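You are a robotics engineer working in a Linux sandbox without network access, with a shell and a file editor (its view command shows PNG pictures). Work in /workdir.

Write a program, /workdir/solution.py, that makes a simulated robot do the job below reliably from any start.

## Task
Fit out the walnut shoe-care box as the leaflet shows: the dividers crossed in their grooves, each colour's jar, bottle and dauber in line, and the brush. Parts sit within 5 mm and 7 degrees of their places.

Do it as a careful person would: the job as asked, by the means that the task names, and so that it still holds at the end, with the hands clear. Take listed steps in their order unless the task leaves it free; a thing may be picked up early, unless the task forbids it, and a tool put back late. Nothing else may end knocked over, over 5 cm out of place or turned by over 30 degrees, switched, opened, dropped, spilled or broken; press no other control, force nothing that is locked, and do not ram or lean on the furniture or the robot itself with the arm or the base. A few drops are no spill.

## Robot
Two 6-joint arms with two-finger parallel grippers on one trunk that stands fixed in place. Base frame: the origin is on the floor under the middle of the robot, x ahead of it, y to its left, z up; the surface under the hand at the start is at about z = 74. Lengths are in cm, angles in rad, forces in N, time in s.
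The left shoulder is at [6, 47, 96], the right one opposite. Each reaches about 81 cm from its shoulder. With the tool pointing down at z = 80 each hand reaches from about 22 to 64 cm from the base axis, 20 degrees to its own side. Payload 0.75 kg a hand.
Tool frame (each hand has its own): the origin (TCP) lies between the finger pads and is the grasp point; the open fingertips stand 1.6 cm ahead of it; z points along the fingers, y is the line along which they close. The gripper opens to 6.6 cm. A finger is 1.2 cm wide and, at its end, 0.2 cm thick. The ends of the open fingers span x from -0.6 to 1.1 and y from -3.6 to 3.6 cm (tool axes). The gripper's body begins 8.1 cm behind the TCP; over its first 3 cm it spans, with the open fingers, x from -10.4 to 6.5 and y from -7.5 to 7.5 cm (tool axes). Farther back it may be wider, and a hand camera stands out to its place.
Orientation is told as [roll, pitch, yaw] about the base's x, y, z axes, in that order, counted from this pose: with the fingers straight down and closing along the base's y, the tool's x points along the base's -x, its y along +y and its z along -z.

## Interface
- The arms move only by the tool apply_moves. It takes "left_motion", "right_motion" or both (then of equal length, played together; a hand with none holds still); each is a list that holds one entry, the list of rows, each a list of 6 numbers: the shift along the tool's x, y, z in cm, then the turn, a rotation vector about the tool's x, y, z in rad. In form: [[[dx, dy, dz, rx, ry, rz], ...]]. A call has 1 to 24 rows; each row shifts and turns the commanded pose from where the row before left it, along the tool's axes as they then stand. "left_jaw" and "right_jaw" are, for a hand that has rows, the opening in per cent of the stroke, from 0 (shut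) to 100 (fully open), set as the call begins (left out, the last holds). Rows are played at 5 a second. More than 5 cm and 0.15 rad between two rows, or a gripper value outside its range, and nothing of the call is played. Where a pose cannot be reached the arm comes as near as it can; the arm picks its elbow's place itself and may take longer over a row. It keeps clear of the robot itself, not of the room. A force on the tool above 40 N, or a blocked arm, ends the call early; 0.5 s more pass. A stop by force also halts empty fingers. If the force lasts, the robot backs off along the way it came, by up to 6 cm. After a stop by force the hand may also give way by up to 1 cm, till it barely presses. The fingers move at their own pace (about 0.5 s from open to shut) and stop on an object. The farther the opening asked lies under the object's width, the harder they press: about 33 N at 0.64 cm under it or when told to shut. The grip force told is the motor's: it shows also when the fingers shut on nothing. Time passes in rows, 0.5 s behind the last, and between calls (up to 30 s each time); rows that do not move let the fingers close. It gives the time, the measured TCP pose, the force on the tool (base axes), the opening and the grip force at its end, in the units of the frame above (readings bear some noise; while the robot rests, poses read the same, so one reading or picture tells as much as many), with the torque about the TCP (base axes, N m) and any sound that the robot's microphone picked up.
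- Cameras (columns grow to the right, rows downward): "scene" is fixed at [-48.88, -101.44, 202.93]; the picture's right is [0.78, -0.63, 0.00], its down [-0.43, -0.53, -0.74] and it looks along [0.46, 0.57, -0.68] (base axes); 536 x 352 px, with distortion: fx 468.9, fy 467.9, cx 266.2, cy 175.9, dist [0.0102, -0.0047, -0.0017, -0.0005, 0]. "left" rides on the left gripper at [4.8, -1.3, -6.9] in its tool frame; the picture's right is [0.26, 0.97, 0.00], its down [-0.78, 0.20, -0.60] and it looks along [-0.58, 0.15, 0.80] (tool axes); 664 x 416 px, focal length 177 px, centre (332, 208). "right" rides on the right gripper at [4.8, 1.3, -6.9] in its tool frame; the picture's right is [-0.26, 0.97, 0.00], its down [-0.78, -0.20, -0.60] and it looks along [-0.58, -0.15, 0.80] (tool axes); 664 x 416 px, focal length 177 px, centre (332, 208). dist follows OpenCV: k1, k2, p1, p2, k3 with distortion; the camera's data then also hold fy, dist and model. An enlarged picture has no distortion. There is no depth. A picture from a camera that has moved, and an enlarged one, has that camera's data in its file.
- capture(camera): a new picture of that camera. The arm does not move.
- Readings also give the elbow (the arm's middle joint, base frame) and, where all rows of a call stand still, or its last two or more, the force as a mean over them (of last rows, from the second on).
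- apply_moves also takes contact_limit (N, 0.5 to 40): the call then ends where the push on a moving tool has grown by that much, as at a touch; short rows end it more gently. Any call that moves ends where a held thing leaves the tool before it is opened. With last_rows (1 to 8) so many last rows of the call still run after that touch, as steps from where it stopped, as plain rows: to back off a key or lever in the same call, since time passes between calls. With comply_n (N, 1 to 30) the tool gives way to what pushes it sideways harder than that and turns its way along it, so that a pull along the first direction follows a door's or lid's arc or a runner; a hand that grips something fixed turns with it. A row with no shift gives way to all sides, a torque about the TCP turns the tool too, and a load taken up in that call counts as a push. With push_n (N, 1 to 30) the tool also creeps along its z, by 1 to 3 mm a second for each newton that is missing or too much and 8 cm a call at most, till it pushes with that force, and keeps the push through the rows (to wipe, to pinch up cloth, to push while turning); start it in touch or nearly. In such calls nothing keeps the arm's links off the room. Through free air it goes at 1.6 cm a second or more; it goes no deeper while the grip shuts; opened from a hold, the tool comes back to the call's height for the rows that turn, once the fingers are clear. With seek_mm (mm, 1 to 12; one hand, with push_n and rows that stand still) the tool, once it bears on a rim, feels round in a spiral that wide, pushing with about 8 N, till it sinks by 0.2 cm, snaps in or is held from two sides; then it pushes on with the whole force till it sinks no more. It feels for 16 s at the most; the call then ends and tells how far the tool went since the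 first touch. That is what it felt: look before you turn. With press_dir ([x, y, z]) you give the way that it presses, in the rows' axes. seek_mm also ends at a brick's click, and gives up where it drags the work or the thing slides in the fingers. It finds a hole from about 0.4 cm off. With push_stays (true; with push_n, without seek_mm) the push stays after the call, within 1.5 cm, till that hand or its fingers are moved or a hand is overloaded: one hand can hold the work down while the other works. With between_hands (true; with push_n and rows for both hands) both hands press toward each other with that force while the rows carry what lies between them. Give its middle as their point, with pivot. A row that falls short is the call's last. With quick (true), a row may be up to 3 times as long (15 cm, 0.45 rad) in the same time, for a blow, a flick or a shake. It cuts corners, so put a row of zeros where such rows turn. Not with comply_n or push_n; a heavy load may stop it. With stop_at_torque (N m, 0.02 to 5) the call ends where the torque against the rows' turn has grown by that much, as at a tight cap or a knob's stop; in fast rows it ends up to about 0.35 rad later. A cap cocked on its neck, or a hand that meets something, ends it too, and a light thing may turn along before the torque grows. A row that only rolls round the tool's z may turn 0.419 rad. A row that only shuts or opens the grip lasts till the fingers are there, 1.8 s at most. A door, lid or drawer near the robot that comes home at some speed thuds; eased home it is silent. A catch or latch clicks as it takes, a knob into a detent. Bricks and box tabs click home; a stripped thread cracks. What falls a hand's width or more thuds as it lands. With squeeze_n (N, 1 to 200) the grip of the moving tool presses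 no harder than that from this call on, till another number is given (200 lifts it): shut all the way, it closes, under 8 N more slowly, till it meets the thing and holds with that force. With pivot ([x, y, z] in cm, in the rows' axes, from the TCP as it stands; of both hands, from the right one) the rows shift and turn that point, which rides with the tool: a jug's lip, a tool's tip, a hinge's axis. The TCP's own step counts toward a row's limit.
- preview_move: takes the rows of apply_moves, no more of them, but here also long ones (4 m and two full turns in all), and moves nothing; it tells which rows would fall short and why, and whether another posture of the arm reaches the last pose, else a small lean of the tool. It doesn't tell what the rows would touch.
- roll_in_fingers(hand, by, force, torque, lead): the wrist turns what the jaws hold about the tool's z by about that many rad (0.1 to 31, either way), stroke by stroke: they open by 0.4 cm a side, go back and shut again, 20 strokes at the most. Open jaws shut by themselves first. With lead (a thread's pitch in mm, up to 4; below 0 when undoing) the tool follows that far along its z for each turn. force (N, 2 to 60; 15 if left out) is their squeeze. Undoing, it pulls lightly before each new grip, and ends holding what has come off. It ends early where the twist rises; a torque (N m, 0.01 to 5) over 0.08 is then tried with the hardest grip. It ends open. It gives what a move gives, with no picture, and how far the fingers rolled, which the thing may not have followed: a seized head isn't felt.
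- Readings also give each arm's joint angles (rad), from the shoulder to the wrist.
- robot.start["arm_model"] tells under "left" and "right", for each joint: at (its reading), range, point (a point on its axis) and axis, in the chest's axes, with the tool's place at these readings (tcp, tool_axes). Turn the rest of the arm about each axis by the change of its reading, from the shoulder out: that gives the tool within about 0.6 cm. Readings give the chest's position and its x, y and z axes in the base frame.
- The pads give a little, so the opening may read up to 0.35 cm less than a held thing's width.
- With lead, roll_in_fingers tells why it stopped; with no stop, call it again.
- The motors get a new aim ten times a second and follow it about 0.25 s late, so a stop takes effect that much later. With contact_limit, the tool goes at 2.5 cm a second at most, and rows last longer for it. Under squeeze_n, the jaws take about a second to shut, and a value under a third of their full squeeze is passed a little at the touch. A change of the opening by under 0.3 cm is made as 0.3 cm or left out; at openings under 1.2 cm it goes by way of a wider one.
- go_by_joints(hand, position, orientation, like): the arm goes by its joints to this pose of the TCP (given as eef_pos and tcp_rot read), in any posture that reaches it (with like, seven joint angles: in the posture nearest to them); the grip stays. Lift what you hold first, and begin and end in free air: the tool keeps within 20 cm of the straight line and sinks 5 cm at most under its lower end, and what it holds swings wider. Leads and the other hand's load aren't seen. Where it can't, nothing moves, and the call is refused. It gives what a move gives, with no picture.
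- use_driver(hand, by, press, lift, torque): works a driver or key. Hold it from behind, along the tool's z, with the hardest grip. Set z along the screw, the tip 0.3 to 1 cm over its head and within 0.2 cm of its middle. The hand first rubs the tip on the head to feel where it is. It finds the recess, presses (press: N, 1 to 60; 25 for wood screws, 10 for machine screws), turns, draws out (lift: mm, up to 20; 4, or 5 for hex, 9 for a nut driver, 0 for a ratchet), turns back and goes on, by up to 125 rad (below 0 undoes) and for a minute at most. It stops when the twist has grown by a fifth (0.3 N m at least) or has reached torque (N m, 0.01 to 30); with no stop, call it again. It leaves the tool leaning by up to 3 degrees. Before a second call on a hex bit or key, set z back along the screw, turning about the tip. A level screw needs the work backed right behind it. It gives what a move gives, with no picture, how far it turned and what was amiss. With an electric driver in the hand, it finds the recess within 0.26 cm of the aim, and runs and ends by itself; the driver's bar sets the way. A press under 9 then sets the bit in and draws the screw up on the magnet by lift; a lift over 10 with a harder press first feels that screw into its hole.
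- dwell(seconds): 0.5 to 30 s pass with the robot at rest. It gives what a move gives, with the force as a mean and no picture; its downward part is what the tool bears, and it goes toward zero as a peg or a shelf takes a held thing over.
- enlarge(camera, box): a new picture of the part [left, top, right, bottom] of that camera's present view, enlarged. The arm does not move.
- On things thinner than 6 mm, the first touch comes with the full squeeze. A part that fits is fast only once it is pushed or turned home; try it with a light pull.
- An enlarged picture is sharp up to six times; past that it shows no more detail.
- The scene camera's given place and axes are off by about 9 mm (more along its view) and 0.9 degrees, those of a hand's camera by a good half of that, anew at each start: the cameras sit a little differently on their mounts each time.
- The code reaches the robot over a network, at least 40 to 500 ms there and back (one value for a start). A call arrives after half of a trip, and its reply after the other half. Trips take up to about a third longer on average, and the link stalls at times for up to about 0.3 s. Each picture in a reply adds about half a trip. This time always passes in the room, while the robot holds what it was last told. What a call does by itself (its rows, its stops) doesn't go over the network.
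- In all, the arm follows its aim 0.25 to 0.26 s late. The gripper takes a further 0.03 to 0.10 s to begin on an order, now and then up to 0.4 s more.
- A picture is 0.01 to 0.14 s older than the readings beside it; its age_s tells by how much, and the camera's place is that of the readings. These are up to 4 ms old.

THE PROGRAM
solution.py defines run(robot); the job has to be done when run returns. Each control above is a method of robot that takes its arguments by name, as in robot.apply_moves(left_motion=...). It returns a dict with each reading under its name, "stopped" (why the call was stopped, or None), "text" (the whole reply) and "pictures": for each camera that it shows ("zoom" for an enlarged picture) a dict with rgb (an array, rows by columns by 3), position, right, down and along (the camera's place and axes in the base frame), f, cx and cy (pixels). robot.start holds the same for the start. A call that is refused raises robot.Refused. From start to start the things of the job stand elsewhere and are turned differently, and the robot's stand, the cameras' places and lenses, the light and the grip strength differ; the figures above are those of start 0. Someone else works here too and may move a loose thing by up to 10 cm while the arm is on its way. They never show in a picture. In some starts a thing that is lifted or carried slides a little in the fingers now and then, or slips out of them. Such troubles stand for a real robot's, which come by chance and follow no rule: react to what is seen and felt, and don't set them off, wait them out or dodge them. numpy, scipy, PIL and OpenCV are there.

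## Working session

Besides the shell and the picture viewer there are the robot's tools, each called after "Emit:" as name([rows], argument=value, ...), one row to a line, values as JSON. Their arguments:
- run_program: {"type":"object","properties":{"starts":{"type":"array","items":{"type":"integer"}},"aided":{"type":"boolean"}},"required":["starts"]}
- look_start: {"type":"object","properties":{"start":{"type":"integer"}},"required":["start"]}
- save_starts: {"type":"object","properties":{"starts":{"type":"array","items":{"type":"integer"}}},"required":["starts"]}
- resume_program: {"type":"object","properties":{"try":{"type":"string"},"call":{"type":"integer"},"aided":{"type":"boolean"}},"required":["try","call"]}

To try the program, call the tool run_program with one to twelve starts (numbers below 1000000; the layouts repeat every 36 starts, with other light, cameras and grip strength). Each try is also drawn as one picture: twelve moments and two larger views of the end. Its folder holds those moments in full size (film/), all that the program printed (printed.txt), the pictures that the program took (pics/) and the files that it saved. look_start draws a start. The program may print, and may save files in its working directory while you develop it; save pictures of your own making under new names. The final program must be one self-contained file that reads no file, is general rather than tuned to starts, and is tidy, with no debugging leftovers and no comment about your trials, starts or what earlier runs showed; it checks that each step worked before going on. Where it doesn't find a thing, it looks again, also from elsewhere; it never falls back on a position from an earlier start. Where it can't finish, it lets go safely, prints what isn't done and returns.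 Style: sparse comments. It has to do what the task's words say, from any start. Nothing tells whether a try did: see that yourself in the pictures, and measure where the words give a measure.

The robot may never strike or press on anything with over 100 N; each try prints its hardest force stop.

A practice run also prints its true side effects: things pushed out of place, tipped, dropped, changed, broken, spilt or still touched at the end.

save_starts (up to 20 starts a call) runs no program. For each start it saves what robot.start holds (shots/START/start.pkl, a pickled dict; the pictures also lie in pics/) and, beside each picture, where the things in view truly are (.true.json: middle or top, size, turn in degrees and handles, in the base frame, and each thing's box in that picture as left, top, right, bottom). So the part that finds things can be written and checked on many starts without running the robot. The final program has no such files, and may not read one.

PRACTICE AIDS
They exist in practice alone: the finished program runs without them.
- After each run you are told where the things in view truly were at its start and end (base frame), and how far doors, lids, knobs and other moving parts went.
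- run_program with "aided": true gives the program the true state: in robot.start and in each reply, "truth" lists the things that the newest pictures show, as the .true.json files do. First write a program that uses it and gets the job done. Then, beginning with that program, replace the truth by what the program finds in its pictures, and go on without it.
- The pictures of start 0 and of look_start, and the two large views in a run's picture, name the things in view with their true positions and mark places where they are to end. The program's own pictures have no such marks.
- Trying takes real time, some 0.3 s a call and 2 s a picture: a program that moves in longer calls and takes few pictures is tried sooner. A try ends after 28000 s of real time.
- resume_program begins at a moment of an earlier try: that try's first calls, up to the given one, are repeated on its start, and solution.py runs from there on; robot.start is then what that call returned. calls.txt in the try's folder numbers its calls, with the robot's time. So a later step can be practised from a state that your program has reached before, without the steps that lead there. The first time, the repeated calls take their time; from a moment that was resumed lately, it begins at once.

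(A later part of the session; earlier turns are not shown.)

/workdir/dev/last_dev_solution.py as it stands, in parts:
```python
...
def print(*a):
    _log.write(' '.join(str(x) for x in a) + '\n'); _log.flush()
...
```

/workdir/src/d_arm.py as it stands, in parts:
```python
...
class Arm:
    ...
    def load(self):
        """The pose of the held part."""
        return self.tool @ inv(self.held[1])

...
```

```bash
cd /workdir && python3 dev/judge.py '048_*' | grep -v "find " | tail -80
```

```text
== 048_start2340 | The box is fitted out.
    59 STOP 57 stopped in row 23 (right hand): the held thing left the tool; the commanded pose is now the measured one
    60 MISHAP stopped in row 23 (right hand): the held thing left the tool; the commanded pose is now the measured one opening 0.0 [34.7 
    365 STOP 502 stopped in row 8 (right hand): the held thing left the tool; the commanded pose is now the measured one
    366 MISHAP stopped in row 8 (right hand): the held thing left the tool; the commanded pose is now the measured one opening 0.0 [ 52.5 
    worst [(0.32, 'brown polish jar', 0), (25.58, 'blue dauber', 0)] max tilt 0 14
== 048_start2341 | The box is fitted out.
    182 MISHAP the red jar isn't where it was opening 6.59 [57.   4.9 83.9]
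    worst [(0.21, 'brown tint bottle', 0), (0.33, 'blue tint bottle', 0)] max tilt 0 13
== 048_start2342 | The box is fitted out.
    388 UNSEATED brown bottle
    worst [(8.02, 'buffing brush', 0), (23.76, 'blue dauber', 0)] max tilt 5 15
== 048_start2343 | The box is fitted out.
    worst [(0.31, 'brown tint bottle', 0), (0.42, 'black polish jar', 0)] max tilt 0 13
== 048_start2344 | The box is fitted out.
    167 STOP 207 stopped in row 4 (left hand): the held thing left the tool; the commanded pose is now the measured one
    168 MISHAP stopped in row 4 (left hand): the held thing left the tool; the commanded pose is now the measured one opening 0.0 [54.1 15
    219 STOP 276 stopped in row 8 (left hand): the held thing left the tool; the commanded pose is now the measured one
    220 MISHAP stopped in row 8 (left hand): the held thing left the tool; the commanded pose is now the measured one opening 0.0 [54.8 11
    worst [(0.32, 'black polish jar', 0), (0.39, 'blue tint bottle', 0)] max tilt 0 13
== 048_start2345 | The box is fitted out.
    worst [(0.19, 'brown tint bottle', 0), (0.43, 'red polish jar', 0)] max tilt 0 13
== 048_start2346 | The box is fitted out.
    214 STOP 274 stopped in row 6 (right hand): the held thing left the tool; the commanded pose is now the measured one
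    215 MISHAP stopped in row 6 (right hand): the held thing left the tool; the commanded pose is now the measured one opening 0.0 [67.3 -
    worst [(0.31, 'blue polish jar', 0), (0.43, 'blue tint bottle', 0)] max tilt 0 13
== 048_start2347 | The box is fitted out.
    worst [(0.25, 'red polish jar', 0), (0.3, 'brown polish jar', 0)] max tilt 0 13
== 048_start2348 | The box is fitted out.
    worst [(0.22, 'blue polish jar', 0), (0.38, 'brown polish jar', 0)] max tilt 0 13
== 048_start2349 | The box is fitted out.
    worst [(0.32, 'brown tint bottle', 0), (0.39, 'red polish jar', 0)] max tilt 0 13
== 048_start2350 | The box is fitted out.
    224 STOP 283 stopped in row 7 (left hand): the held thing left the tool; the commanded pose is now the measured one
    225 MISHAP stopped in row 7 (left hand): the held thing left the tool; the commanded pose is now the measured one opening 0.0 [36.   2
    worst [(0.35, 'blue tint bottle', 0), (26.9, 'blue dauber', 0)] max tilt 0 14
== 048_start2351 | The box is fitted out.
    363 MISHAP the red dauber can't be put down as it is held opening 2.04 [ 46.4 -21.2  88.7]
    worst [(0.31, 'black polish jar', 0), (0.36, 'blue polish jar', 0)] max tilt 0 14
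```

```bash
cd /workdir && wc -l src/*.py && cat final.sh && cat src/h_job.py
```

```text
   107 src/a_geometry.py
   260 src/b_shapes.py
   236 src/c_vision.py
   265 src/d_arm.py
   320 src/e_world.py
   337 src/f_bench.py
   205 src/g_plan.py
   343 src/h_job.py
  2073 total
#!/bin/sh
# builds the final solution: no debugging lines
cd /workdir && cat src/*.py | grep -v '# dbg$' > solution.py && printf '\n\ndef run(robot):\n    Job(robot).run()\n' >> solution.py && python3 -c "import ast;ast.parse(open('solution.py').read())" && wc -l solution.py


# ---------------------------------------------------------------- the job

def skew(grasp):
    """How far the fingers are canted against the faces of a brush or a divider."""
    return abs(grasp[1, 1] * grasp[2, 1])


class Job:
    def __init__(self, robot):
        self.bench = Bench(robot)
        self.planner = Planner(self.bench)
        self.checked, self.detours = [], 0

    def close_on(self, arm, leg, goal):
        arm.grip(0)
        print("   opening", arm.opening, gap(arm.tool, goal).round(3))  # dbg
        if not -0.45 < arm.opening - leg.grips.width < 0.25 + skew(leg.grasp):
            self.planner.failures.append((arm.hand, goal))
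            raise Mishap("the fingers missed the %s" % leg.part.kind.name)

    def pick(self, leg):
        bench, arm, part, kind = self.bench, leg.arm, leg.part, leg.part.kind
        bench.call(arm)
        arm.jaw, self.detours = OPEN, 0
        T = bench.where(part) @ leg.turns[0]
        tip = carry(T @ leg.grasp, (PAD, 0, TIP))[2]
        above = max(1.0, (carry(T, kind.balls[:, :3])[:, 2] + kind.balls[:, 3]).max() - tip) + 0.6
        bench.travel(arm, arm.angles(shifted(T @ leg.grasp, (above + 2.5) * UP))[0])
        shot = bench.shoot(arm)
        bench.check_box(shot)
        T = bench.where(part) @ leg.turns[0]
        score, seen = bench.measure_either(part, T, [shot], 0.3, 0.0 if T[2, 2] > 0.999 else 0.03)
        print("  pick", kind.name, arm.hand, "score", round(score, 2), "off", gap(T, seen).round(2), "lean", round(math.degrees(math.asin(leg.grasp[0, 2]))), "cost", round(leg.cost, 1), "relay" * leg.relay, "spare" * (leg.seat is None))  # dbg
        if score < (0.21 if kind.flat else 0.27) - 0.02 * (SEARCHES - part.searches):
            part.T = None
            raise Mishap("the %s isn't where it was" % kind.name)
        bench.put(part, seen)
        if not bench.roll_call(shot, part) or seen[:3, 2] @ T[:3, 2] < 0.9:
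            raise Mishap("something has moved")
        goal = seen @ leg.grasp
        arm.jaw = min(OPEN, leg.grips.gape + 2.5 * skew(leg.grasp))
        goal = shifted(goal, max(0, TABLE + 0.05 - carry(goal, arm.balls[:, :3])[:, 2].min()) * UP)
        arm.glide(shifted(goal, above * UP))
        arm.settle(goal, CONTACT, 0.15)
        arm.descend(goal, CONTACT)
        grasp = inv(seen) @ arm.tool
        print("   down", gap(arm.tool, goal).round(3))  # dbg
        self.close_on(arm, leg, goal)
        grasp = grasp @ pose((0, carry(inv(grasp), carry(leg.grasp, CONTACT))[1], 0))
        arm.held, arm.grips = (part, grasp), leg.grips
        part.T, part.searches, part.vain = None, SEARCHES, []
        arm.glide(shifted(arm.tool, LIFT * UP), 1.2, False)
        self.see_held(arm, bench.shoot(arm), trim=False)

    def hand_over(self, giver, leg):
        bench, taker, part = self.bench, leg.arm, leg.part
        bench.call(giver)
        bench.travel(giver, giver.angles(leg.seat.T @ giver.held[1])[0])
        self.see_held(giver, bench.shoot(giver))
        T = giver.load @ leg.turns[0]
        taker.jaw, bench.busy = OPEN, taker
        bench.travel(taker, taker.angles(backed(T @ leg.grasp, STAGE))[0])
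        try:
            taker.jaw = leg.grips.gape
            for distance in (4.5, 2.0):
                taker.glide(backed(T @ leg.grasp, distance), 1.5)
                score, seen = bench.measure_either(part, T, [bench.shoot(taker)], 0.35, 0.03)
                print("  take", part.kind.name, taker.hand, "score", round(score, 2), "off", gap(T, seen).round(2), "cost", round(leg.cost, 1))  # dbg
                if score < 0.25 or seen[:3, 2] @ T[:3, 2] < 0.9:
                    giver.held = part, giver.held[1] if score < 0.25 else inv(seen) @ giver.tool
                    raise Mishap("the %s isn't held as it seemed" % part.kind.name)
                T = seen
            taker.glide(T @ leg.grasp, 1.0)
            taker.settle(T @ leg.grasp, CONTACT)
            self.close_on(taker, leg, T @ leg.grasp)
        except Mishap:
            taker.grip(leg.grips.gape)
            taker.glide(backed(taker.tool, STAGE), 1.5, False)
            raise
        taker.held, taker.grips, giver.held = (part, leg.grasp), leg.grips, None
        giver.grip(min(OPEN, giver.opening + 1.2))
        giver.glide(backed(giver.tool, 6), 1.5, False)
        bench.call(taker)
        self.see_held(taker, bench.shoot(taker))

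    def see_held(self, arm, shot, trim=True):
        """Measures how the part sits in the fingers, by a picture of either hand. Without trim, only a real slide counts."""
        (part, grasp), tool, T, own = arm.held, arm.tool, arm.load, shot.arm is arm
        cant = 0.15 * skew(grasp) * (not part.kind.round)
        blockers, fits = self.bench.things() + [(GRIPPER, tool)] * (not own), []
        for scale in (1, 4):
            shifts, turns = (0.2 * scale, 0.05, 0.2 * scale), (0.015 + cant * scale, 0.04 * scale, 0.012)
            if not own:
                shifts, turns = (0.12, 0, 0.12), (0, 0.04 * scale, 0)
            freedom = loose(carry(tool, CONTACT), shifts, turns, tool[:3, :3])
            fits.append(fit([(shot, part.kind.shape, T)], freedom, blockers))
        slid = fits[1].score > fits[0].score + 0.05
        found = fits[int(slid)]
        print("   lifted" if not trim else "   held" if own else "   watched", [round(float(f.score), 2) for f in fits], found.count, gap(inv(tool) @ T, inv(tool) @ found.motion @ T).round(3))  # dbg
        if found.score > 0.2 and (trim or slid):
            arm.held = part, inv(found.motion @ T) @ tool

    def aim(self, leg, depth, watched):
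        """Looks at the seat and at the part in the fingers, and hovers just over the seat. Gives the tool's pose that seats the part."""
        bench, arm = self.bench, leg.arm
        for _ in range(4):
            if watched:
                side = bench.watch(arm, arm.load[:3, 3] + UP)
                box_there = bench.check_box(side)
            shot = bench.shoot(arm)
            self.see_held(arm, shot)
            box = bench.check_box(shot)
            if watched:
                side.camera = box @ inv(box_there) @ side.camera
                self.see_held(arm, side)
            if not bench.roll_call(shot) and not leg.seat.boxed:
                raise Mishap("something has moved")
            goal = (box @ leg.seat.T if leg.seat.boxed else leg.seat.T) @ leg.turns[1] @ arm.held[1]
            if np.linalg.norm(gap(arm.tool, goal)[3:]) < 0.1:
                arm.glide(shifted(goal, (depth + 0.5) * UP), 1.0)
                return goal
            self.approach(leg, depth)
        raise Mishap("the %s doesn't stay put in the fingers" % leg.part.kind.name)

    def approach(self, leg, depth):
        arm = leg.arm
        other = self.planner.onward(arm, leg.seat)
        if not np.isfinite(other.cost):
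            raise Mishap("the %s can't be put down as it is held" % leg.part.kind.name)
        leg.turns = other.turns
        goal = self.bench.where(leg.seat) @ leg.turns[1] @ arm.held[1]
        self.bench.call(arm)
        self.bench.travel(arm, arm.angles(shifted(goal, (depth + 1.8) * UP))[0])

    def work_in(self, arm, goal, start, end, rows, sway):
        """Lowers the part from one height over its seat to another, swaying it lightly so that it finds its way."""
        part, grasp = arm.held
        foot = inv(grasp)[:3, 3]
        axes = (goal @ inv(grasp))[:2, :2]
        light = arm.nimble(arm.angles(goal)[0], foot)
        sway = sway * np.array([1, 1, 0.0 if part.kind.round else 0.08])
        path = [arm.now]
        for k in range(1, rows + 1):
            wave = sway * np.sin(2 * np.pi * k / np.array([17, 7.3, 11.5])) * min(1, (rows - k) / 2)
            c = arm.angles(shifted(goal, (start + (end - start) * k / rows) * UP))[0]
            path.append(c + light @ np.r_[axes @ wave[:2], wave[2]])
        arm.track(np.array(path))
        print("   work", round(start, 1), round(end, 1), "left", round(arm.height(goal, CONTACT), 2), gap(arm.tool, goal).round(3))  # dbg
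        return arm.height(goal, CONTACT)

    def insert(self, arm, goal, depth, attempt):
        """Works a divider or a dauber into its narrow seat, and tells whether it went home."""
        sway = (0.12, 0.18, 0.25)[attempt % 3]
        arm.settle(goal, inv(arm.held[1])[:3, 3], 0.06)
        print("   hover", gap(arm.tool, shifted(goal, (depth + 0.5) * UP)).round(3))  # dbg
        if (self.work_in(arm, goal, depth + 0.3, depth - 0.6, 20, sway) > depth - 0.2
                or self.work_in(arm, goal, depth - 0.6, depth - 1.1, 14, sway) > depth - 0.6):
            return False
        left = self.work_in(arm, goal, depth - 1.1, -0.3, 18, 0.08)
        return left < 0.2 or left < 1.3 and self.work_in(arm, goal, -0.3, -0.7, 18, 0.15) < 0.2

    def lower(self, arm, goal, sway):
        arm.settle(goal, inv(arm.held[1])[:3, 3], 0.1)
        arm.glide(shifted(goal, -0.2 * UP), 0.8, False)
        print("   down", gap(arm.tool, goal).round(3))  # dbg
        return arm.height(goal, CONTACT) < 0.1 or self.work_in(arm, goal, -0.2, -0.6, 8, sway) < 1.0

    def place(self, leg):
        bench, arm, part, kind = self.bench, leg.arm, leg.part, leg.part.kind
        depth = RIM - FLOOR if leg.seat.boxed else 0.0
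        self.approach(leg, depth)
        narrow = leg.seat.boxed and kind.size[1] < 3
        hidden = kind in DAUBERS and not -0.2 < -arm.held[1][2, 0] < 0.6
        for attempt in range(4):
            goal = self.aim(leg, depth, narrow and (hidden or attempt > 0))
            if self.insert(arm, goal, depth, attempt) if narrow else self.lower(arm, goal, 0.1 * leg.seat.boxed):
                break
            arm.glide(shifted(goal, (depth + 1.8) * UP), 1.0, False)
            bench.calibration.unsettle(0.1, 0.005)
        else:
            self.planner.failures.append((arm.hand, goal))
            self.planner.misses[arm, leg.seat] += 1
            raise Mishap("the %s doesn't go down" % kind.name)
        bench.calibration.unsettle(0.05, 0.002)
        bench.put(part, bench.where(leg.seat) @ leg.turns[1])
        part.seat = None if leg.relay else leg.seat
        self.release(arm)
        shot, bench.just_found = bench.anchor(bench.shoot(arm)), False
        print("  placed", kind.name, gap(bench.where(part), bench.measure(part, bench.where(part), [shot], 0.25, 0.03)[1]).round(2))  # dbg
        if bench.measure(part, bench.where(part), [shot], 0.25, 0.03)[0] < 0.25:
            part.T = part.seat = None
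        elif not leg.seat.boxed:
            bench.put(part, bench.measure(part, bench.where(part), [shot])[1])

    def release(self, arm):
        width, arm.held = arm.opening, None
        arm.grip(min(OPEN, width + 1.0))
        steps = np.array([shifted(arm.tool, rise * UP) for rise in np.arange(2.8, 7)])
        arm.glide(steps[np.minimum(self.bench.room(steps, gripper_balls(arm.side, OPEN))[0], 0.2).argmax()], 1.0, False)
        arm.jaw = OPEN
        arm.glide(shifted(arm.tool, 2.4 * UP), 2.0)

    def inspect(self, parts):
        """Checks seated parts from several sides; one that is out of place is taken as loose again."""
        bench, shots = self.bench, []
        for _ in range(4):
            target = np.mean([bench.where(part)[:3, 3] for part in parts], 0)
            shots.append(bench.anchor(bench.view(target + 3 * UP, 16, shots)))
            if len(shots) > 1:
                found = [(part, *bench.measure(part, bench.where(part), shots, 0.2, 0.03)) for part in parts]
                for part, score, seen in found: print("  inspect", part.kind.name, round(score, 2), np.round(part.seat.offset(inv(bench.box) @ seen), 3))  # dbg
                found = [(part, score, seen) for part, score, seen in found if score < 0.3 or not part.seat.holds(inv(bench.box) @ seen)]
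                parts = [part for part, _, _ in found]
                if not parts:
                    return True
        for part, score, seen in found:
            print("UNSEATED", part.kind.name)  # dbg
            bench.put(part, seen)
            part.seat, part.T = None, part.T if score >= 0.3 else None
        return False

    def abandon(self, arm):
        """Lays the held part down on a free spot, whichever way up."""
        bench, part, balls = self.bench, arm.held[0], arm.balls
        height = TABLE + (balls[:, 2] + balls[:, 3]).max() + 0.1
        spots = grid(np.arange(bench.ground.front, 60, 3.0), np.arange(-36, 37, 3.0), np.arange(8) * np.pi / 4)
        tools = np.array([tool_pose((x, y, height), azimuth) for x, y, azimuth in spots])
        free, depth = bench.room(shifted(tools, 2 * UP), balls)
        goal = tools[(arm.strain(tools) + depth - 4 * free + 5 * ~bench.ground.bears(tools, balls[-len(part.kind.balls):])).argmin()]
        bench.call(arm)
        bench.travel(arm, arm.angles(shifted(goal, 2 * UP))[0])
        arm.glide(goal, 1.0, False)
        part.last = carry(arm.load, part.kind.middle)
        self.release(arm)

    def open_seats(self, step):
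        return [seat for seat in step if not any(part.seat is seat for part in self.bench.parts)]

    def pass_on(self, arm, step):
        """Deals with a part that is in the hand with no leg under way."""
        part = arm.held[0]
        goals = [seat for seats in STEPS for seat in self.open_seats(seats) if seat.kind is part.kind]
        self.detours += 1
        leg = self.planner.go_on(arm, goals, goals[0] in step) if self.detours < 7 else Leg()
        if not np.isfinite(leg.cost):
            print("ABANDON", part.kind.name)  # dbg
            self.abandon(arm)
        elif leg.arm is arm:
            self.place(leg)
        else:
            self.hand_over(arm, leg)

    def advance(self):
        """Takes the next step, and tells whether there was one left."""
        bench, planner = self.bench, self.planner
        step = next((step for step in STEPS if self.open_seats(step) or step not in self.checked), [])
        seats = self.open_seats(step)
        for arm in bench.arms:
            if arm.held:
                self.pass_on(arm, step)
                return True
        for part in bench.parts:
            if part.T is None and part.searches:
                bench.locate(part)
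        if not step:
            return False
        if not seats:
            if self.inspect([part for part in bench.parts if part.seat in step or part.seat and part.kind.round and step is STEPS[-1]]):
                self.checked.append(step)
            return True
        leg = planner.next_leg(seats)
        if leg is None:
            doubtful = [part for part in bench.parts if part.searches and not part.seat and any(part.kind is seat.kind for seat in seats)]
            for part in doubtful:
                part.T = None
            return bool(doubtful)
        try:
            self.pick(leg)
        except Mishap:
            leg.part.vain += [] if leg.arm.held else [leg.part.last]
            leg.part.T = leg.part.T if len(leg.part.vain) % 2 else None
            raise
        if leg.seat:
            self.place(leg)
        return True

    def recover(self, trouble):
        """Gets the busy arm clear and finds out what the hands still hold. Tells whether the work can go on."""
        bench, busy = self.bench, self.bench.busy
        if isinstance(trouble, Stopped):
            self.planner.failures.append((busy.hand, busy.tool))
        for arm in bench.arms:
            if arm.held:
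                held, part = arm.held, arm.held[0]
                part.last, arm.held = carry(arm.load, part.kind.middle), None
                arm.grip(0)
                arm.held = held if arm.opening > arm.grips.width - 0.45 else None
        if busy.held:
            busy.glide(shifted(busy.tool, max(1.0, TABLE + RIM + 2 - busy.load[2, 3]) * UP), 1.0, False)
        elif busy.jaw < OPEN:
            self.release(busy)
        elif isinstance(trouble, Stopped):
            busy.glide(shifted(busy.tool, 3 * UP), 1.0, False)
        return not isinstance(trouble, BoxMoved) or bench.relocate_box() or bench.relocate_box()

    def finish(self):
        """Empties the hands and takes them clear."""
        for arm in self.bench.arms:
            if arm.held:
                self.abandon(arm)
        for arm in self.bench.arms:
            self.bench.busy = arm
            self.bench.park(arm)
        return False

    def persist(self, step, turns):
        """Repeats a step, through mishaps, for as long as it has something to do."""
        trouble = None
        for _ in range(turns):
            try:
                if trouble and not self.recover(trouble):
                    return
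                trouble = None
                if not step():
                    return
            except (Mishap, np.linalg.LinAlgError) as mishap:
                trouble = mishap
                print("MISHAP", trouble, "opening", self.bench.busy.opening, self.bench.busy.tool[:3, 3].round(1))  # dbg

    def run(self):
        self.persist(lambda: not self.bench.survey(), 3)
        if self.bench.ground:
            self.persist(self.advance, 120)
        else:
            print("The box wasn't found.")
        self.persist(self.finish, 4)
        missing = [seat.kind.name for step in STEPS for seat in self.open_seats(step)]
        if missing:
            print("Not in place:", ", ".join(missing))
        else:
            print("The box is fitted out." if STEPS[-1] in self.checked else "The last check of the box is missing.")
```

```bash
cd /workdir && sed -n 300,470p runs/048_start2342/log.txt | cut -c1-170; ls runs/048_start2342
```

```text
   hover [-0.069  0.021 -0.271  0.001  0.004  0.005]
   work 3.7 2.8 left 2.54 [ 0.024 -0.036 -2.539  0.001 -0.001 -0.002]
   work 2.8 2.3 left 1.84 [ 0.091  0.049 -1.838  0.006 -0.003 -0.003]
   work 2.3 -0.3 left 0.14 [-0.097 -0.149 -0.141 -0.004  0.01  -0.001]
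   [call 385 picture 88]
   box fit 0.67 0.63 126 [ 0.008 -0.034  0.005 -0.    -0.    -0.001]
  placed brown dauber [ 0.2   0.2   0.07 -0.02  0.02  0.  ]
   [call 387 picture 89]
  pick red dauber right score 0.39 off [-0.17  0.02  0.02  0.    0.    0.  ] lean 24 cost 0.5  
   down [-0.    -0.022 -0.145 -0.005 -0.    -0.004]
   opening 2.03 [-0.04  -0.031 -0.125 -0.005  0.    -0.004]
   [call 394 picture 90]
   lifted [0.49, 0.49] 86 [-0.082 -0.08   0.108  0.009 -0.009 -0.002]
   [call 398 picture 91]
   held [0.64, 0.69] 90 [-0.138 -0.05  -0.398  0.011 -0.048 -0.003]
   box fit 0.65 0.63 222 [ 0.023  0.019 -0.006 -0.    -0.001 -0.001]
   hover [-0.036  0.114 -0.112  0.004  0.003  0.006]
   work 3.7 2.8 left 2.8 [-0.032 -0.085 -2.802 -0.003 -0.     0.003]
   work 2.8 2.3 left 2.28 [ 0.028 -0.021 -2.278  0.004  0.002 -0.003]
   work 2.3 -0.3 left 0.17 [-0.091 -0.183 -0.169 -0.008  0.006  0.001]
   [call 409 picture 92]
   box fit 0.64 0.61 212 [ 0.027  0.037 -0.001  0.001 -0.     0.   ]
  placed red dauber [-0.15 -0.04 -0.03  0.    0.01 -0.  ]
   [call 411 picture 93]
   box fit 0.78 0.77 225 [-0.038  0.061 -0.008  0.001  0.001 -0.002]
  pick blue dauber right score 0.58 off [-0.1   0.03 -0.    0.    0.    0.  ] lean 16 cost 0.1  
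   down [-0.07  -0.043 -0.072 -0.005  0.003  0.003]
   opening 2.02 [-0.081 -0.012 -0.032 -0.005  0.003  0.002]
   [call 417 picture 94]
   lifted [0.42, 0.39] 87 [ 0.173  0.025 -0.102 -0.001  0.019  0.   ]
   [call 421 picture 95]
   held [0.66, 0.66] 87 [-0.08  -0.008 -0.07   0.002 -0.012 -0.   ]
   box fit 0.65 0.64 289 [ 0.009  0.006  0.017 -0.     0.    -0.001]
   hover [-0.13  -0.029 -0.11   0.001 -0.003 -0.001]
   work 3.7 2.8 left 2.76 [-0.066  0.015 -2.758  0.004 -0.     0.   ]
   work 2.8 2.3 left 2.23 [ 0.007 -0.109 -2.232  0.001  0.    -0.003]
   work 2.3 -0.3 left -0.02 [-0.086 -0.174  0.021 -0.003  0.003 -0.001]
   [call 432 picture 96]
   box fit 0.61 0.6 263 [ 0.015  0.015  0.013 -0.     0.    -0.   ]
  placed blue dauber [-0.11  0.02 -0.05 -0.01  0.01 -0.  ]
   [call 434 picture 97]
   box fit 0.68 0.68 249 [-0.013 -0.013 -0.027 -0.     0.    -0.001]
   [call 436 picture 98]
   box fit 0.64 0.6 395 [-0.043 -0.005  0.03  -0.001  0.    -0.001]
  inspect black dauber 0.63 [0.14  0.008]
  inspect brown dauber 0.64 [0.339 0.063]
  inspect red dauber 0.59 [0.109 0.004]
  inspect blue dauber 0.64 [0.081 0.005]
   [call 439 picture 99]
   box fit 0.7 0.69 210 [ 0.01  -0.053 -0.014 -0.001 -0.001  0.002]
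  inspect brown dauber 0.66 [0.304 0.081]
   [call 441 picture 100]
   box fit 0.62 0.59 179 [-0.005  0.04   0.002  0.    -0.001  0.   ]
  pick brush right score 0.79 off [ 0.03 -0.01 -0.14  0.    0.    0.  ] lean 0 cost 1.3  
   down [-0.061 -0.036 -0.074 -0.003  0.003  0.   ]
   opening 3.93 [-0.022  0.002 -0.055 -0.003 -0.    -0.002]
   [call 447 picture 101]
   lifted [0.73, 0.73] 89 [-0.005 -0.015 -0.075  0.006  0.003  0.001]
   [call 450 picture 102]
   held [0.66, 0.67] 87 [-0.003 -0.016 -0.077  0.006 -0.001  0.001]
   box fit 0.54 0.39 174 [ 0.013  0.036  0.004  0.001 -0.001 -0.001]
   down [-0.008 -0.087 -0.031  0.001 -0.002  0.004]
   [call 456 picture 103]
   box fit 0.55 0.52 385 [ 0.026  0.037  0.044  0.001  0.    -0.   ]
  placed brush [-0.08  0.05  0.05 -0.01  0.02 -0.01]
   [call 458 picture 104]
   box fit 0.71 0.64 338 [-0.036 -0.034 -0.018 -0.001  0.001 -0.   ]
   [call 460 picture 105]
   box fit 0.72 0.67 345 [ 0.02  -0.027 -0.016 -0.001 -0.001  0.   ]
  inspect black bottle 0.6 [0.162 0.014]
  inspect brown bottle 0.68 [0.484 0.011]
  inspect red bottle 0.66 [0.077 0.013]
  inspect blue bottle 0.69 [0.185 0.015]
  inspect black jar 0.57 [0.183 0.02 ]
  inspect brown jar 0.59 [0.199 0.024]
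  inspect red jar 0.62 [0.391 0.046]
  inspect blue jar 0.63 [0.193 0.04 ]
  inspect black dauber 0.73 [0.138 0.003]
  inspect brown dauber 0.62 [0.25  0.048]
  inspect red dauber 0.66 [0.151 0.007]
  inspect blue dauber 0.65 [0.08  0.002]
  inspect brush 0.65 [0.167 0.006]
   [call 463 picture 106]
   box fit 0.67 0.62 358 [-0.015 -0.031 -0.001 -0.001 -0.001  0.001]
  inspect brown bottle 0.67 [0.449 0.013]
   [call 466 picture 107]
   box fit 0.58 0.5 383 [-0.079 -0.007 -0.049  0.002  0.003  0.003]
  inspect brown bottle 0.64 [0.451 0.013]
UNSEATED brown bottle
   [call 468 picture 108]
   box fit 0.65 0.58 270 [-0.06  -0.002 -0.038  0.002  0.002  0.002]
  pick brown bottle left score 0.57 off [-0.15  0.05  0.15  0.    0.    0.  ] lean 16 cost 0.2  
   down [-0.051  0.017 -0.097 -0.001 -0.    -0.001]
   opening 2.18 [-0.053  0.035 -0.026  0.001  0.001 -0.002]
   [call 474 picture 109]
   lifted [0.5, 0.5] 80 [-0.153 -0.022 -0.142 -0.001 -0.022  0.   ]
   [call 476 picture 110]
   held [0.49, 0.5] 82 [-0.147 -0.026 -0.118  0.001 -0.018 -0.   ]
   box fit 0.64 0.57 217 [-0.018  0.01   0.022  0.     0.001  0.002]
   down [-0.069  0.039 -0.186  0.001  0.007  0.001]
   work -0.2 -0.6 left 0.13 [-0.238  0.163 -0.133  0.012  0.013 -0.002]
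   [call 484 picture 111]
   box fit 0.64 0.57 287 [-0.005 -0.002  0.004  0.001  0.     0.001]
  placed brown bottle [ 0.13 -0.1   0.24  0.    0.01  0.  ]
   [call 486 picture 112]
   box fit 0.58 0.52 355 [-0.031  0.013  0.012  0.002  0.001  0.001]
   [call 488 picture 113]
   box fit 0.54 0.53 317 [-0.018 -0.053  0.011 -0.001  0.    -0.001]
  inspect black bottle 0.58 [0.053 0.034]
  inspect brown bottle 0.52 [0.323 0.015]
  inspect red bottle 0.54 [0.159 0.04 ]
  inspect blue bottle 0.56 [0.198 0.011]
  inspect black jar 0.46 [0.161 0.033]
  inspect brown jar 0.54 [0.169 0.038]
  inspect red jar 0.5 [0.331 0.045]
  inspect blue jar 0.52 [0.066 0.022]
  inspect black dauber 0.64 [0.179 0.016]
  inspect brown dauber 0.61 [0.347 0.074]
  inspect red dauber 0.63 [0.156 0.005]
  inspect blue dauber 0.67 [0.137 0.008]
  inspect brush 0.48 [0.058 0.016]
   [call 491 picture 114]
   box fit 0.5 0.47 381 [-0.028 -0.027 -0.061 -0.001 -0.    -0.   ]
  inspect brown dauber 0.6 [0.281 0.085]
The box is fitted out.
calls.txt
film
film.png
log.txt
pics
printed.txt
rec.pkl
solution.py
```

View /workdir/runs/048_start2342/film.png

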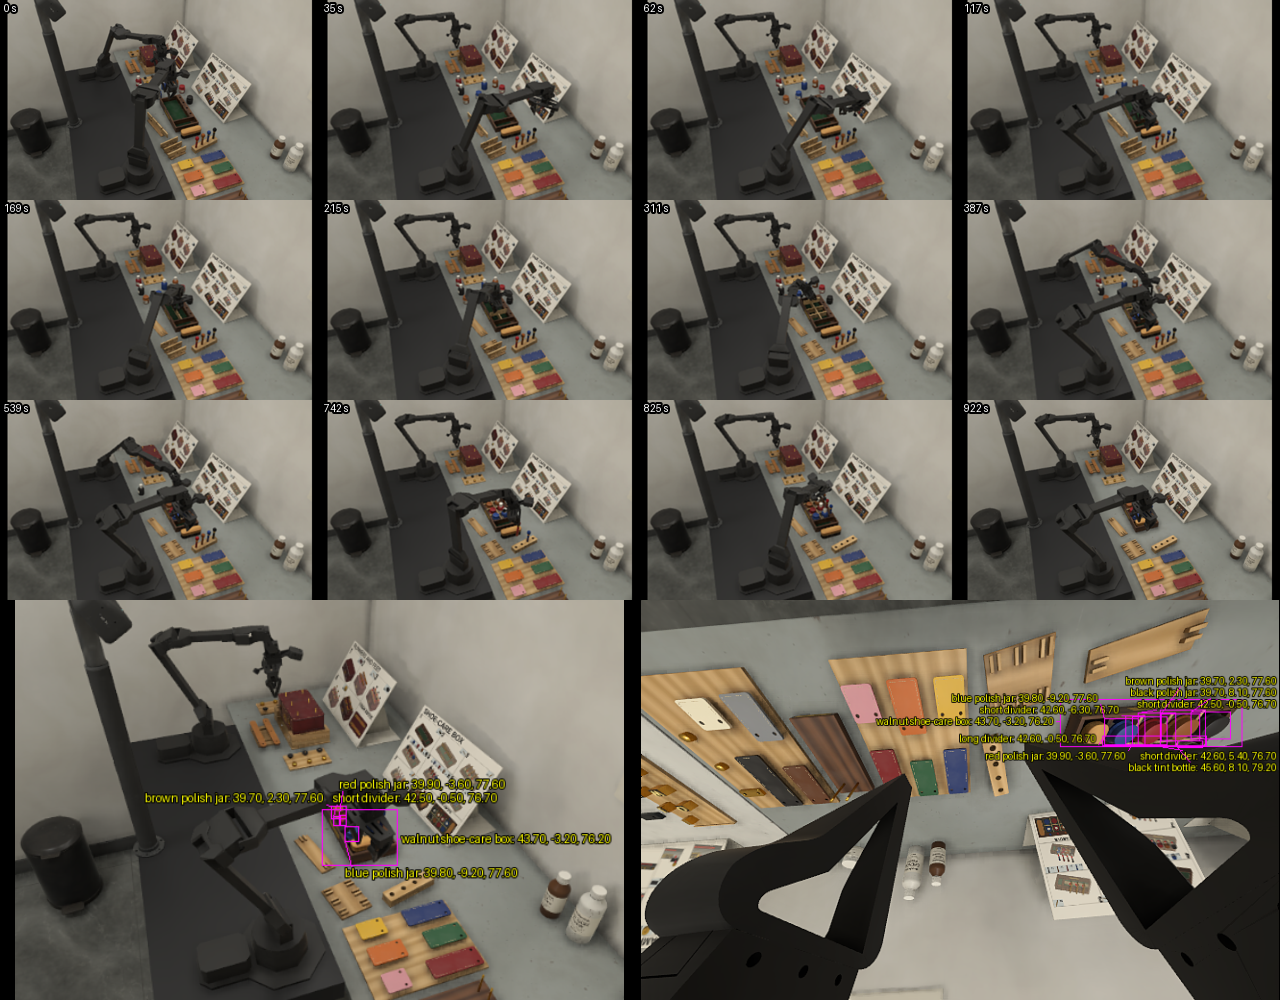

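```bash
cd /workdir && cat dev/judge.py; cat dev/hook.py; grep -n "def holds" -A14 src/*.py; grep -n "def offset" -A14 src/*.py
```

```text
"""Summary of runs: mishaps from the log, and (aided) the truth at the end."""
import sys,glob,re,pickle,numpy as np
SEATS={'long divider':[(-1.1,2.75,2.7)],'short divider':[(-1.1,y,2.7) for y in (8.55,2.75,-3.05)],'buffing brush':[(0,-11.85,3.5)]}
for c,y in zip(('black','brown','red','blue'),(11.45,5.65,-0.15,-5.95)):
    SEATS[c+' polish jar']=[(-4,y,3.65)]; SEATS[c+' tint bottle']=[(1.8,y,5.2)]; SEATS[c+' dauber']=[(6.2,y,6.2)]
def key(d): return [int(x) for x in re.findall(r'\d+',d)]
for d in sorted(sum([glob.glob('/workdir/runs/'+a) for a in sys.argv[1:]],[]),key=key):
    L=open(d+'/log.txt').read().splitlines()
    print('==',d.split('/')[-1],'|',([""]+[l for l in L if l.strip()])[-1][:100])
    for i,l in enumerate(L):
        if re.search('MISHAP|STOP|MISSING|UNSEATED|Error',l) or (l.startswith('   find') and i>60 and not re.search(r' 1 \d',l)): print('   ',i+1,l.strip()[:130])
    if not glob.glob(d+"/rec.pkl"): continue
    R=pickle.load(open(d+'/rec.pkl','rb')); last={}
    for n,k,r in R['calls']:
        for t in r.get('truth',[]): last[t['name']]=t
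    if last:
        b=last['walnut shoe-care box']; a=np.radians(b['yaw']+90); out=[]
        for n,S in SEATS.items():
            if n in last:
                v=np.array(last[n]['centre'])-[*b['centre'][:2],74]; v=np.array([v[0]*np.cos(a)+v[1]*np.sin(a),-v[0]*np.sin(a)+v[1]*np.cos(a),v[2]])
                e=min(np.linalg.norm(v-s) for s in S); out.append((round(e,2),n,last[n]['tilt']))
        print('    worst',[(float(e),n,t) for e,n,t in sorted(out)[-2:]],'max tilt',max(t for e,n,t in out),len(out))


# ---- development hook
import pickle, sys, time, traceback
_log = open('log.txt', 'w')
def print(*a):
    _log.write(' '.join(str(x) for x in a) + '\n'); _log.flush()
class Recorder:
    def __init__(self, robot):
        self.robot, self.start, self.Refused, self.calls = robot, robot.start, robot.Refused, []
        self.truth = {}
        self.keep(robot.start)
    def keep(self, r):
        for i, t in enumerate(r.get('truth', [])): self.truth[t['name']] = t
    def __getattr__(self, name):
        def call(**k):
            r = getattr(self.robot, name)(**k)
            slim = {a: b for a, b in r.items() if a != 'pictures'}
            slim['pictures'] = {c: dict(p, rgb=cv2.imencode('.jpg', p['rgb'], [cv2.IMWRITE_JPEG_QUALITY, 96, cv2.IMWRITE_JPEG_SAMPLING_FACTOR, cv2.IMWRITE_JPEG_SAMPLING_FACTOR_444])[1]) for c, p in r.get('pictures', {}).items()}
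            self.calls.append((name, k, slim)); self.keep(r)
            if r.get('stopped'): print('   STOP', len(self.calls), r['stopped'])
            if name in ('capture', 'enlarge'):
                _pictures[0] += 1; print('   [call %d picture %d]' % (len(self.calls), _pictures[0]))
            return r
        return call
    def save(self, **more):
        pickle.dump(dict(start=self.start, calls=self.calls, fits=_fits, **more), open('rec.pkl', 'wb'))
_plain_fit, _fits = fit, {}
def fit(sights, freedom, blockers=(), coarse=True):
    found = _plain_fit(sights, freedom, blockers, coarse)
    for view, shape, T in sights:
        if hasattr(view, 'number') and view.number > 20:
            U = found.motion @ T
            E = shape.edges(carry(inv(U), view.eye), U[2, :3])
            _fits.setdefault(view.number, []).append(view.project(carry(U, E[:, :3])).astype(np.float32))
    return found
_plain_init, _pictures = Shot.__init__, [0]
def _numbered(self, *a, **k):
    _plain_init(self, *a, **k); self.number = _pictures[0]
Shot.__init__ = _numbered
src/g_plan.py:23:    def holds(self, T):
src/g_plan.py-24-        shift, angle = self.offset(T)
src/g_plan.py-25-        return shift < (0.42 if self.kind.size[1] > 3 else 0.32) and angle < 0.1
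src/g_plan.py-26-
src/g_plan.py-27-
src/g_plan.py-28-STEPS = [[Seat(LONG, planar(*CROSS, FLOOR, np.pi / 2))],
src/g_plan.py-29-         [Seat(SHORT, planar(CROSS[0], y, FLOOR, 0)) for y in GROOVES],
src/g_plan.py-30-         [Seat(kind, pose((JAR_ROW, y, FLOOR))) for kind, y in zip(JARS, COLUMNS)],
src/g_plan.py-31-         [Seat(kind, pose((BOTTLE_ROW, y, FLOOR))) for kind, y in zip(BOTTLES, COLUMNS)],
src/g_plan.py-32-         [Seat(kind, pose((HOLE_ROW, y, FLOOR))) for kind, y in zip(DAUBERS, COLUMNS)],
src/g_plan.py-33-         [Seat(BRUSH, pose((0, BAY, FLOOR)))]]
src/g_plan.py-34-
src/g_plan.py-35-
src/g_plan.py-36-class Leg:
src/g_plan.py-37-    """One pick and one placing: the arm, its grasp in the part's frame, and the part's turns at both ends."""
src/g_plan.py:15:    def offset(self, T):
src/g_plan.py-16-        """How far a part's middle lies from its place, and by what angle it is turned out of it."""
src/g_plan.py-17-        D = inv(self.T) @ T
src/g_plan.py-18-        angle = math.atan2(np.linalg.norm(D[:2, 2]), D[2, 2])
src/g_plan.py-19-        if not self.kind.round:
src/g_plan.py-20-            angle = math.hypot(angle, math.atan2(D[1, 0], abs(D[0, 0])))
src/g_plan.py-21-        return np.linalg.norm(carry(D, self.kind.middle) - self.kind.middle), angle
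src/g_plan.py-22-
src/g_plan.py-23-    def holds(self, T):
src/g_plan.py-24-        shift, angle = self.offset(T)
src/g_plan.py-25-        return shift < (0.42 if self.kind.size[1] > 3 else 0.32) and angle < 0.1
src/g_plan.py-26-
src/g_plan.py-27-
src/g_plan.py-28-STEPS = [[Seat(LONG, planar(*CROSS, FLOOR, np.pi / 2))],
src/g_plan.py-29-         [Seat(SHORT, planar(CROSS[0], y, FLOOR, 0)) for y in GROOVES],
```

```bash
cd /workdir && grep -h "inspect .* dauber" runs/04[0-8]_*/log.txt | sed 's/\[/ /; s/\]//' | awk '{print $NF}' | sort -n | awk '{a[NR]=$1} END {print NR, a[int(NR*0.5)], a[int(NR*0.9)], a[int(NR*0.97)], a[int(NR*0.99)], a[NR]}'; grep "inspect .* dauber" runs/04[0-8]_*/log.txt | sed 's/\[/ /; s/\]//' | awk '$NF>0.06' | head -40
```

```text
509 0.007 0.016 0.023 0.051 0.085
runs/043_start2215/log.txt:  inspect blue dauber 0.66  0.264 0.076
runs/043_start2215/log.txt:  inspect blue dauber 0.69  0.292 0.079
runs/048_start2342/log.txt:  inspect brown dauber 0.64  0.339 0.063
runs/048_start2342/log.txt:  inspect brown dauber 0.66  0.304 0.081
runs/048_start2342/log.txt:  inspect brown dauber 0.61  0.347 0.074
runs/048_start2342/log.txt:  inspect brown dauber 0.6  0.281 0.085
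```

```bash
cd /workdir && python3 - <<'E'
import pickle,numpy as np
for d,name in (('runs/048_start2342','brown dauber'),('runs/043_start2215','blue dauber')):
    R=pickle.load(open(d+'/rec.pkl','rb')); prev=None
    for i,(n,k,r) in enumerate(R['calls']):
        T={t['name']:t for t in r.get('truth',[])}
        if name in T and 'walnut shoe-care box' in T:
            b=T['walnut shoe-care box']; a=np.radians(b['yaw']+90); v=np.array(T[name]['centre'])-[*b['centre'][:2],74]
            v=np.array([v[0]*np.cos(a)+v[1]*np.sin(a),-v[0]*np.sin(a)+v[1]*np.cos(a),v[2]]).round(2)
            s=(tuple(v),T[name]['tilt'])
            if s!=prev: print(d[-9:],i+1,n,[float(x) for x in s[0]],s[1])
            prev=s
E
```

```text
start2342 1 apply_moves [2.4, -30.6, 5.8] 0
start2342 78 apply_moves [2.5, -30.6, 5.8] 0
start2342 152 apply_moves [2.4, -30.6, 5.8] 0
start2342 153 apply_moves [2.4, -30.7, 5.8] 0
start2342 368 apply_moves [2.3, -30.7, 5.8] 0
start2342 369 apply_moves [2.3, -30.6, 10.1] 0
start2342 371 apply_moves [2.3, -30.8, 19.0] 0
start2342 372 apply_moves [6.4, 5.6, 18.9] 1
start2342 373 apply_moves [6.3, 5.6, 11.4] 0
start2342 375 apply_moves [6.4, 5.6, 9.9] 3
start2342 376 apply_moves [6.5, 5.8, 10.1] 2
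start2342 377 apply_moves [6.3, 5.7, 10.0] 3
start2342 378 apply_moves [6.5, 5.7, 10.2] 3
start2342 379 apply_moves [6.4, 5.8, 8.6] 2
start2342 380 apply_moves [6.3, 5.7, 7.9] 2
start2342 381 apply_moves [6.4, 5.8, 6.2] 4
start2342 382 apply_moves [6.4, 5.9, 6.2] 5
start2215 120 capture [5.7, -27.7, 5.8] 0
start2215 478 capture [5.6, -27.7, 5.8] 0
```

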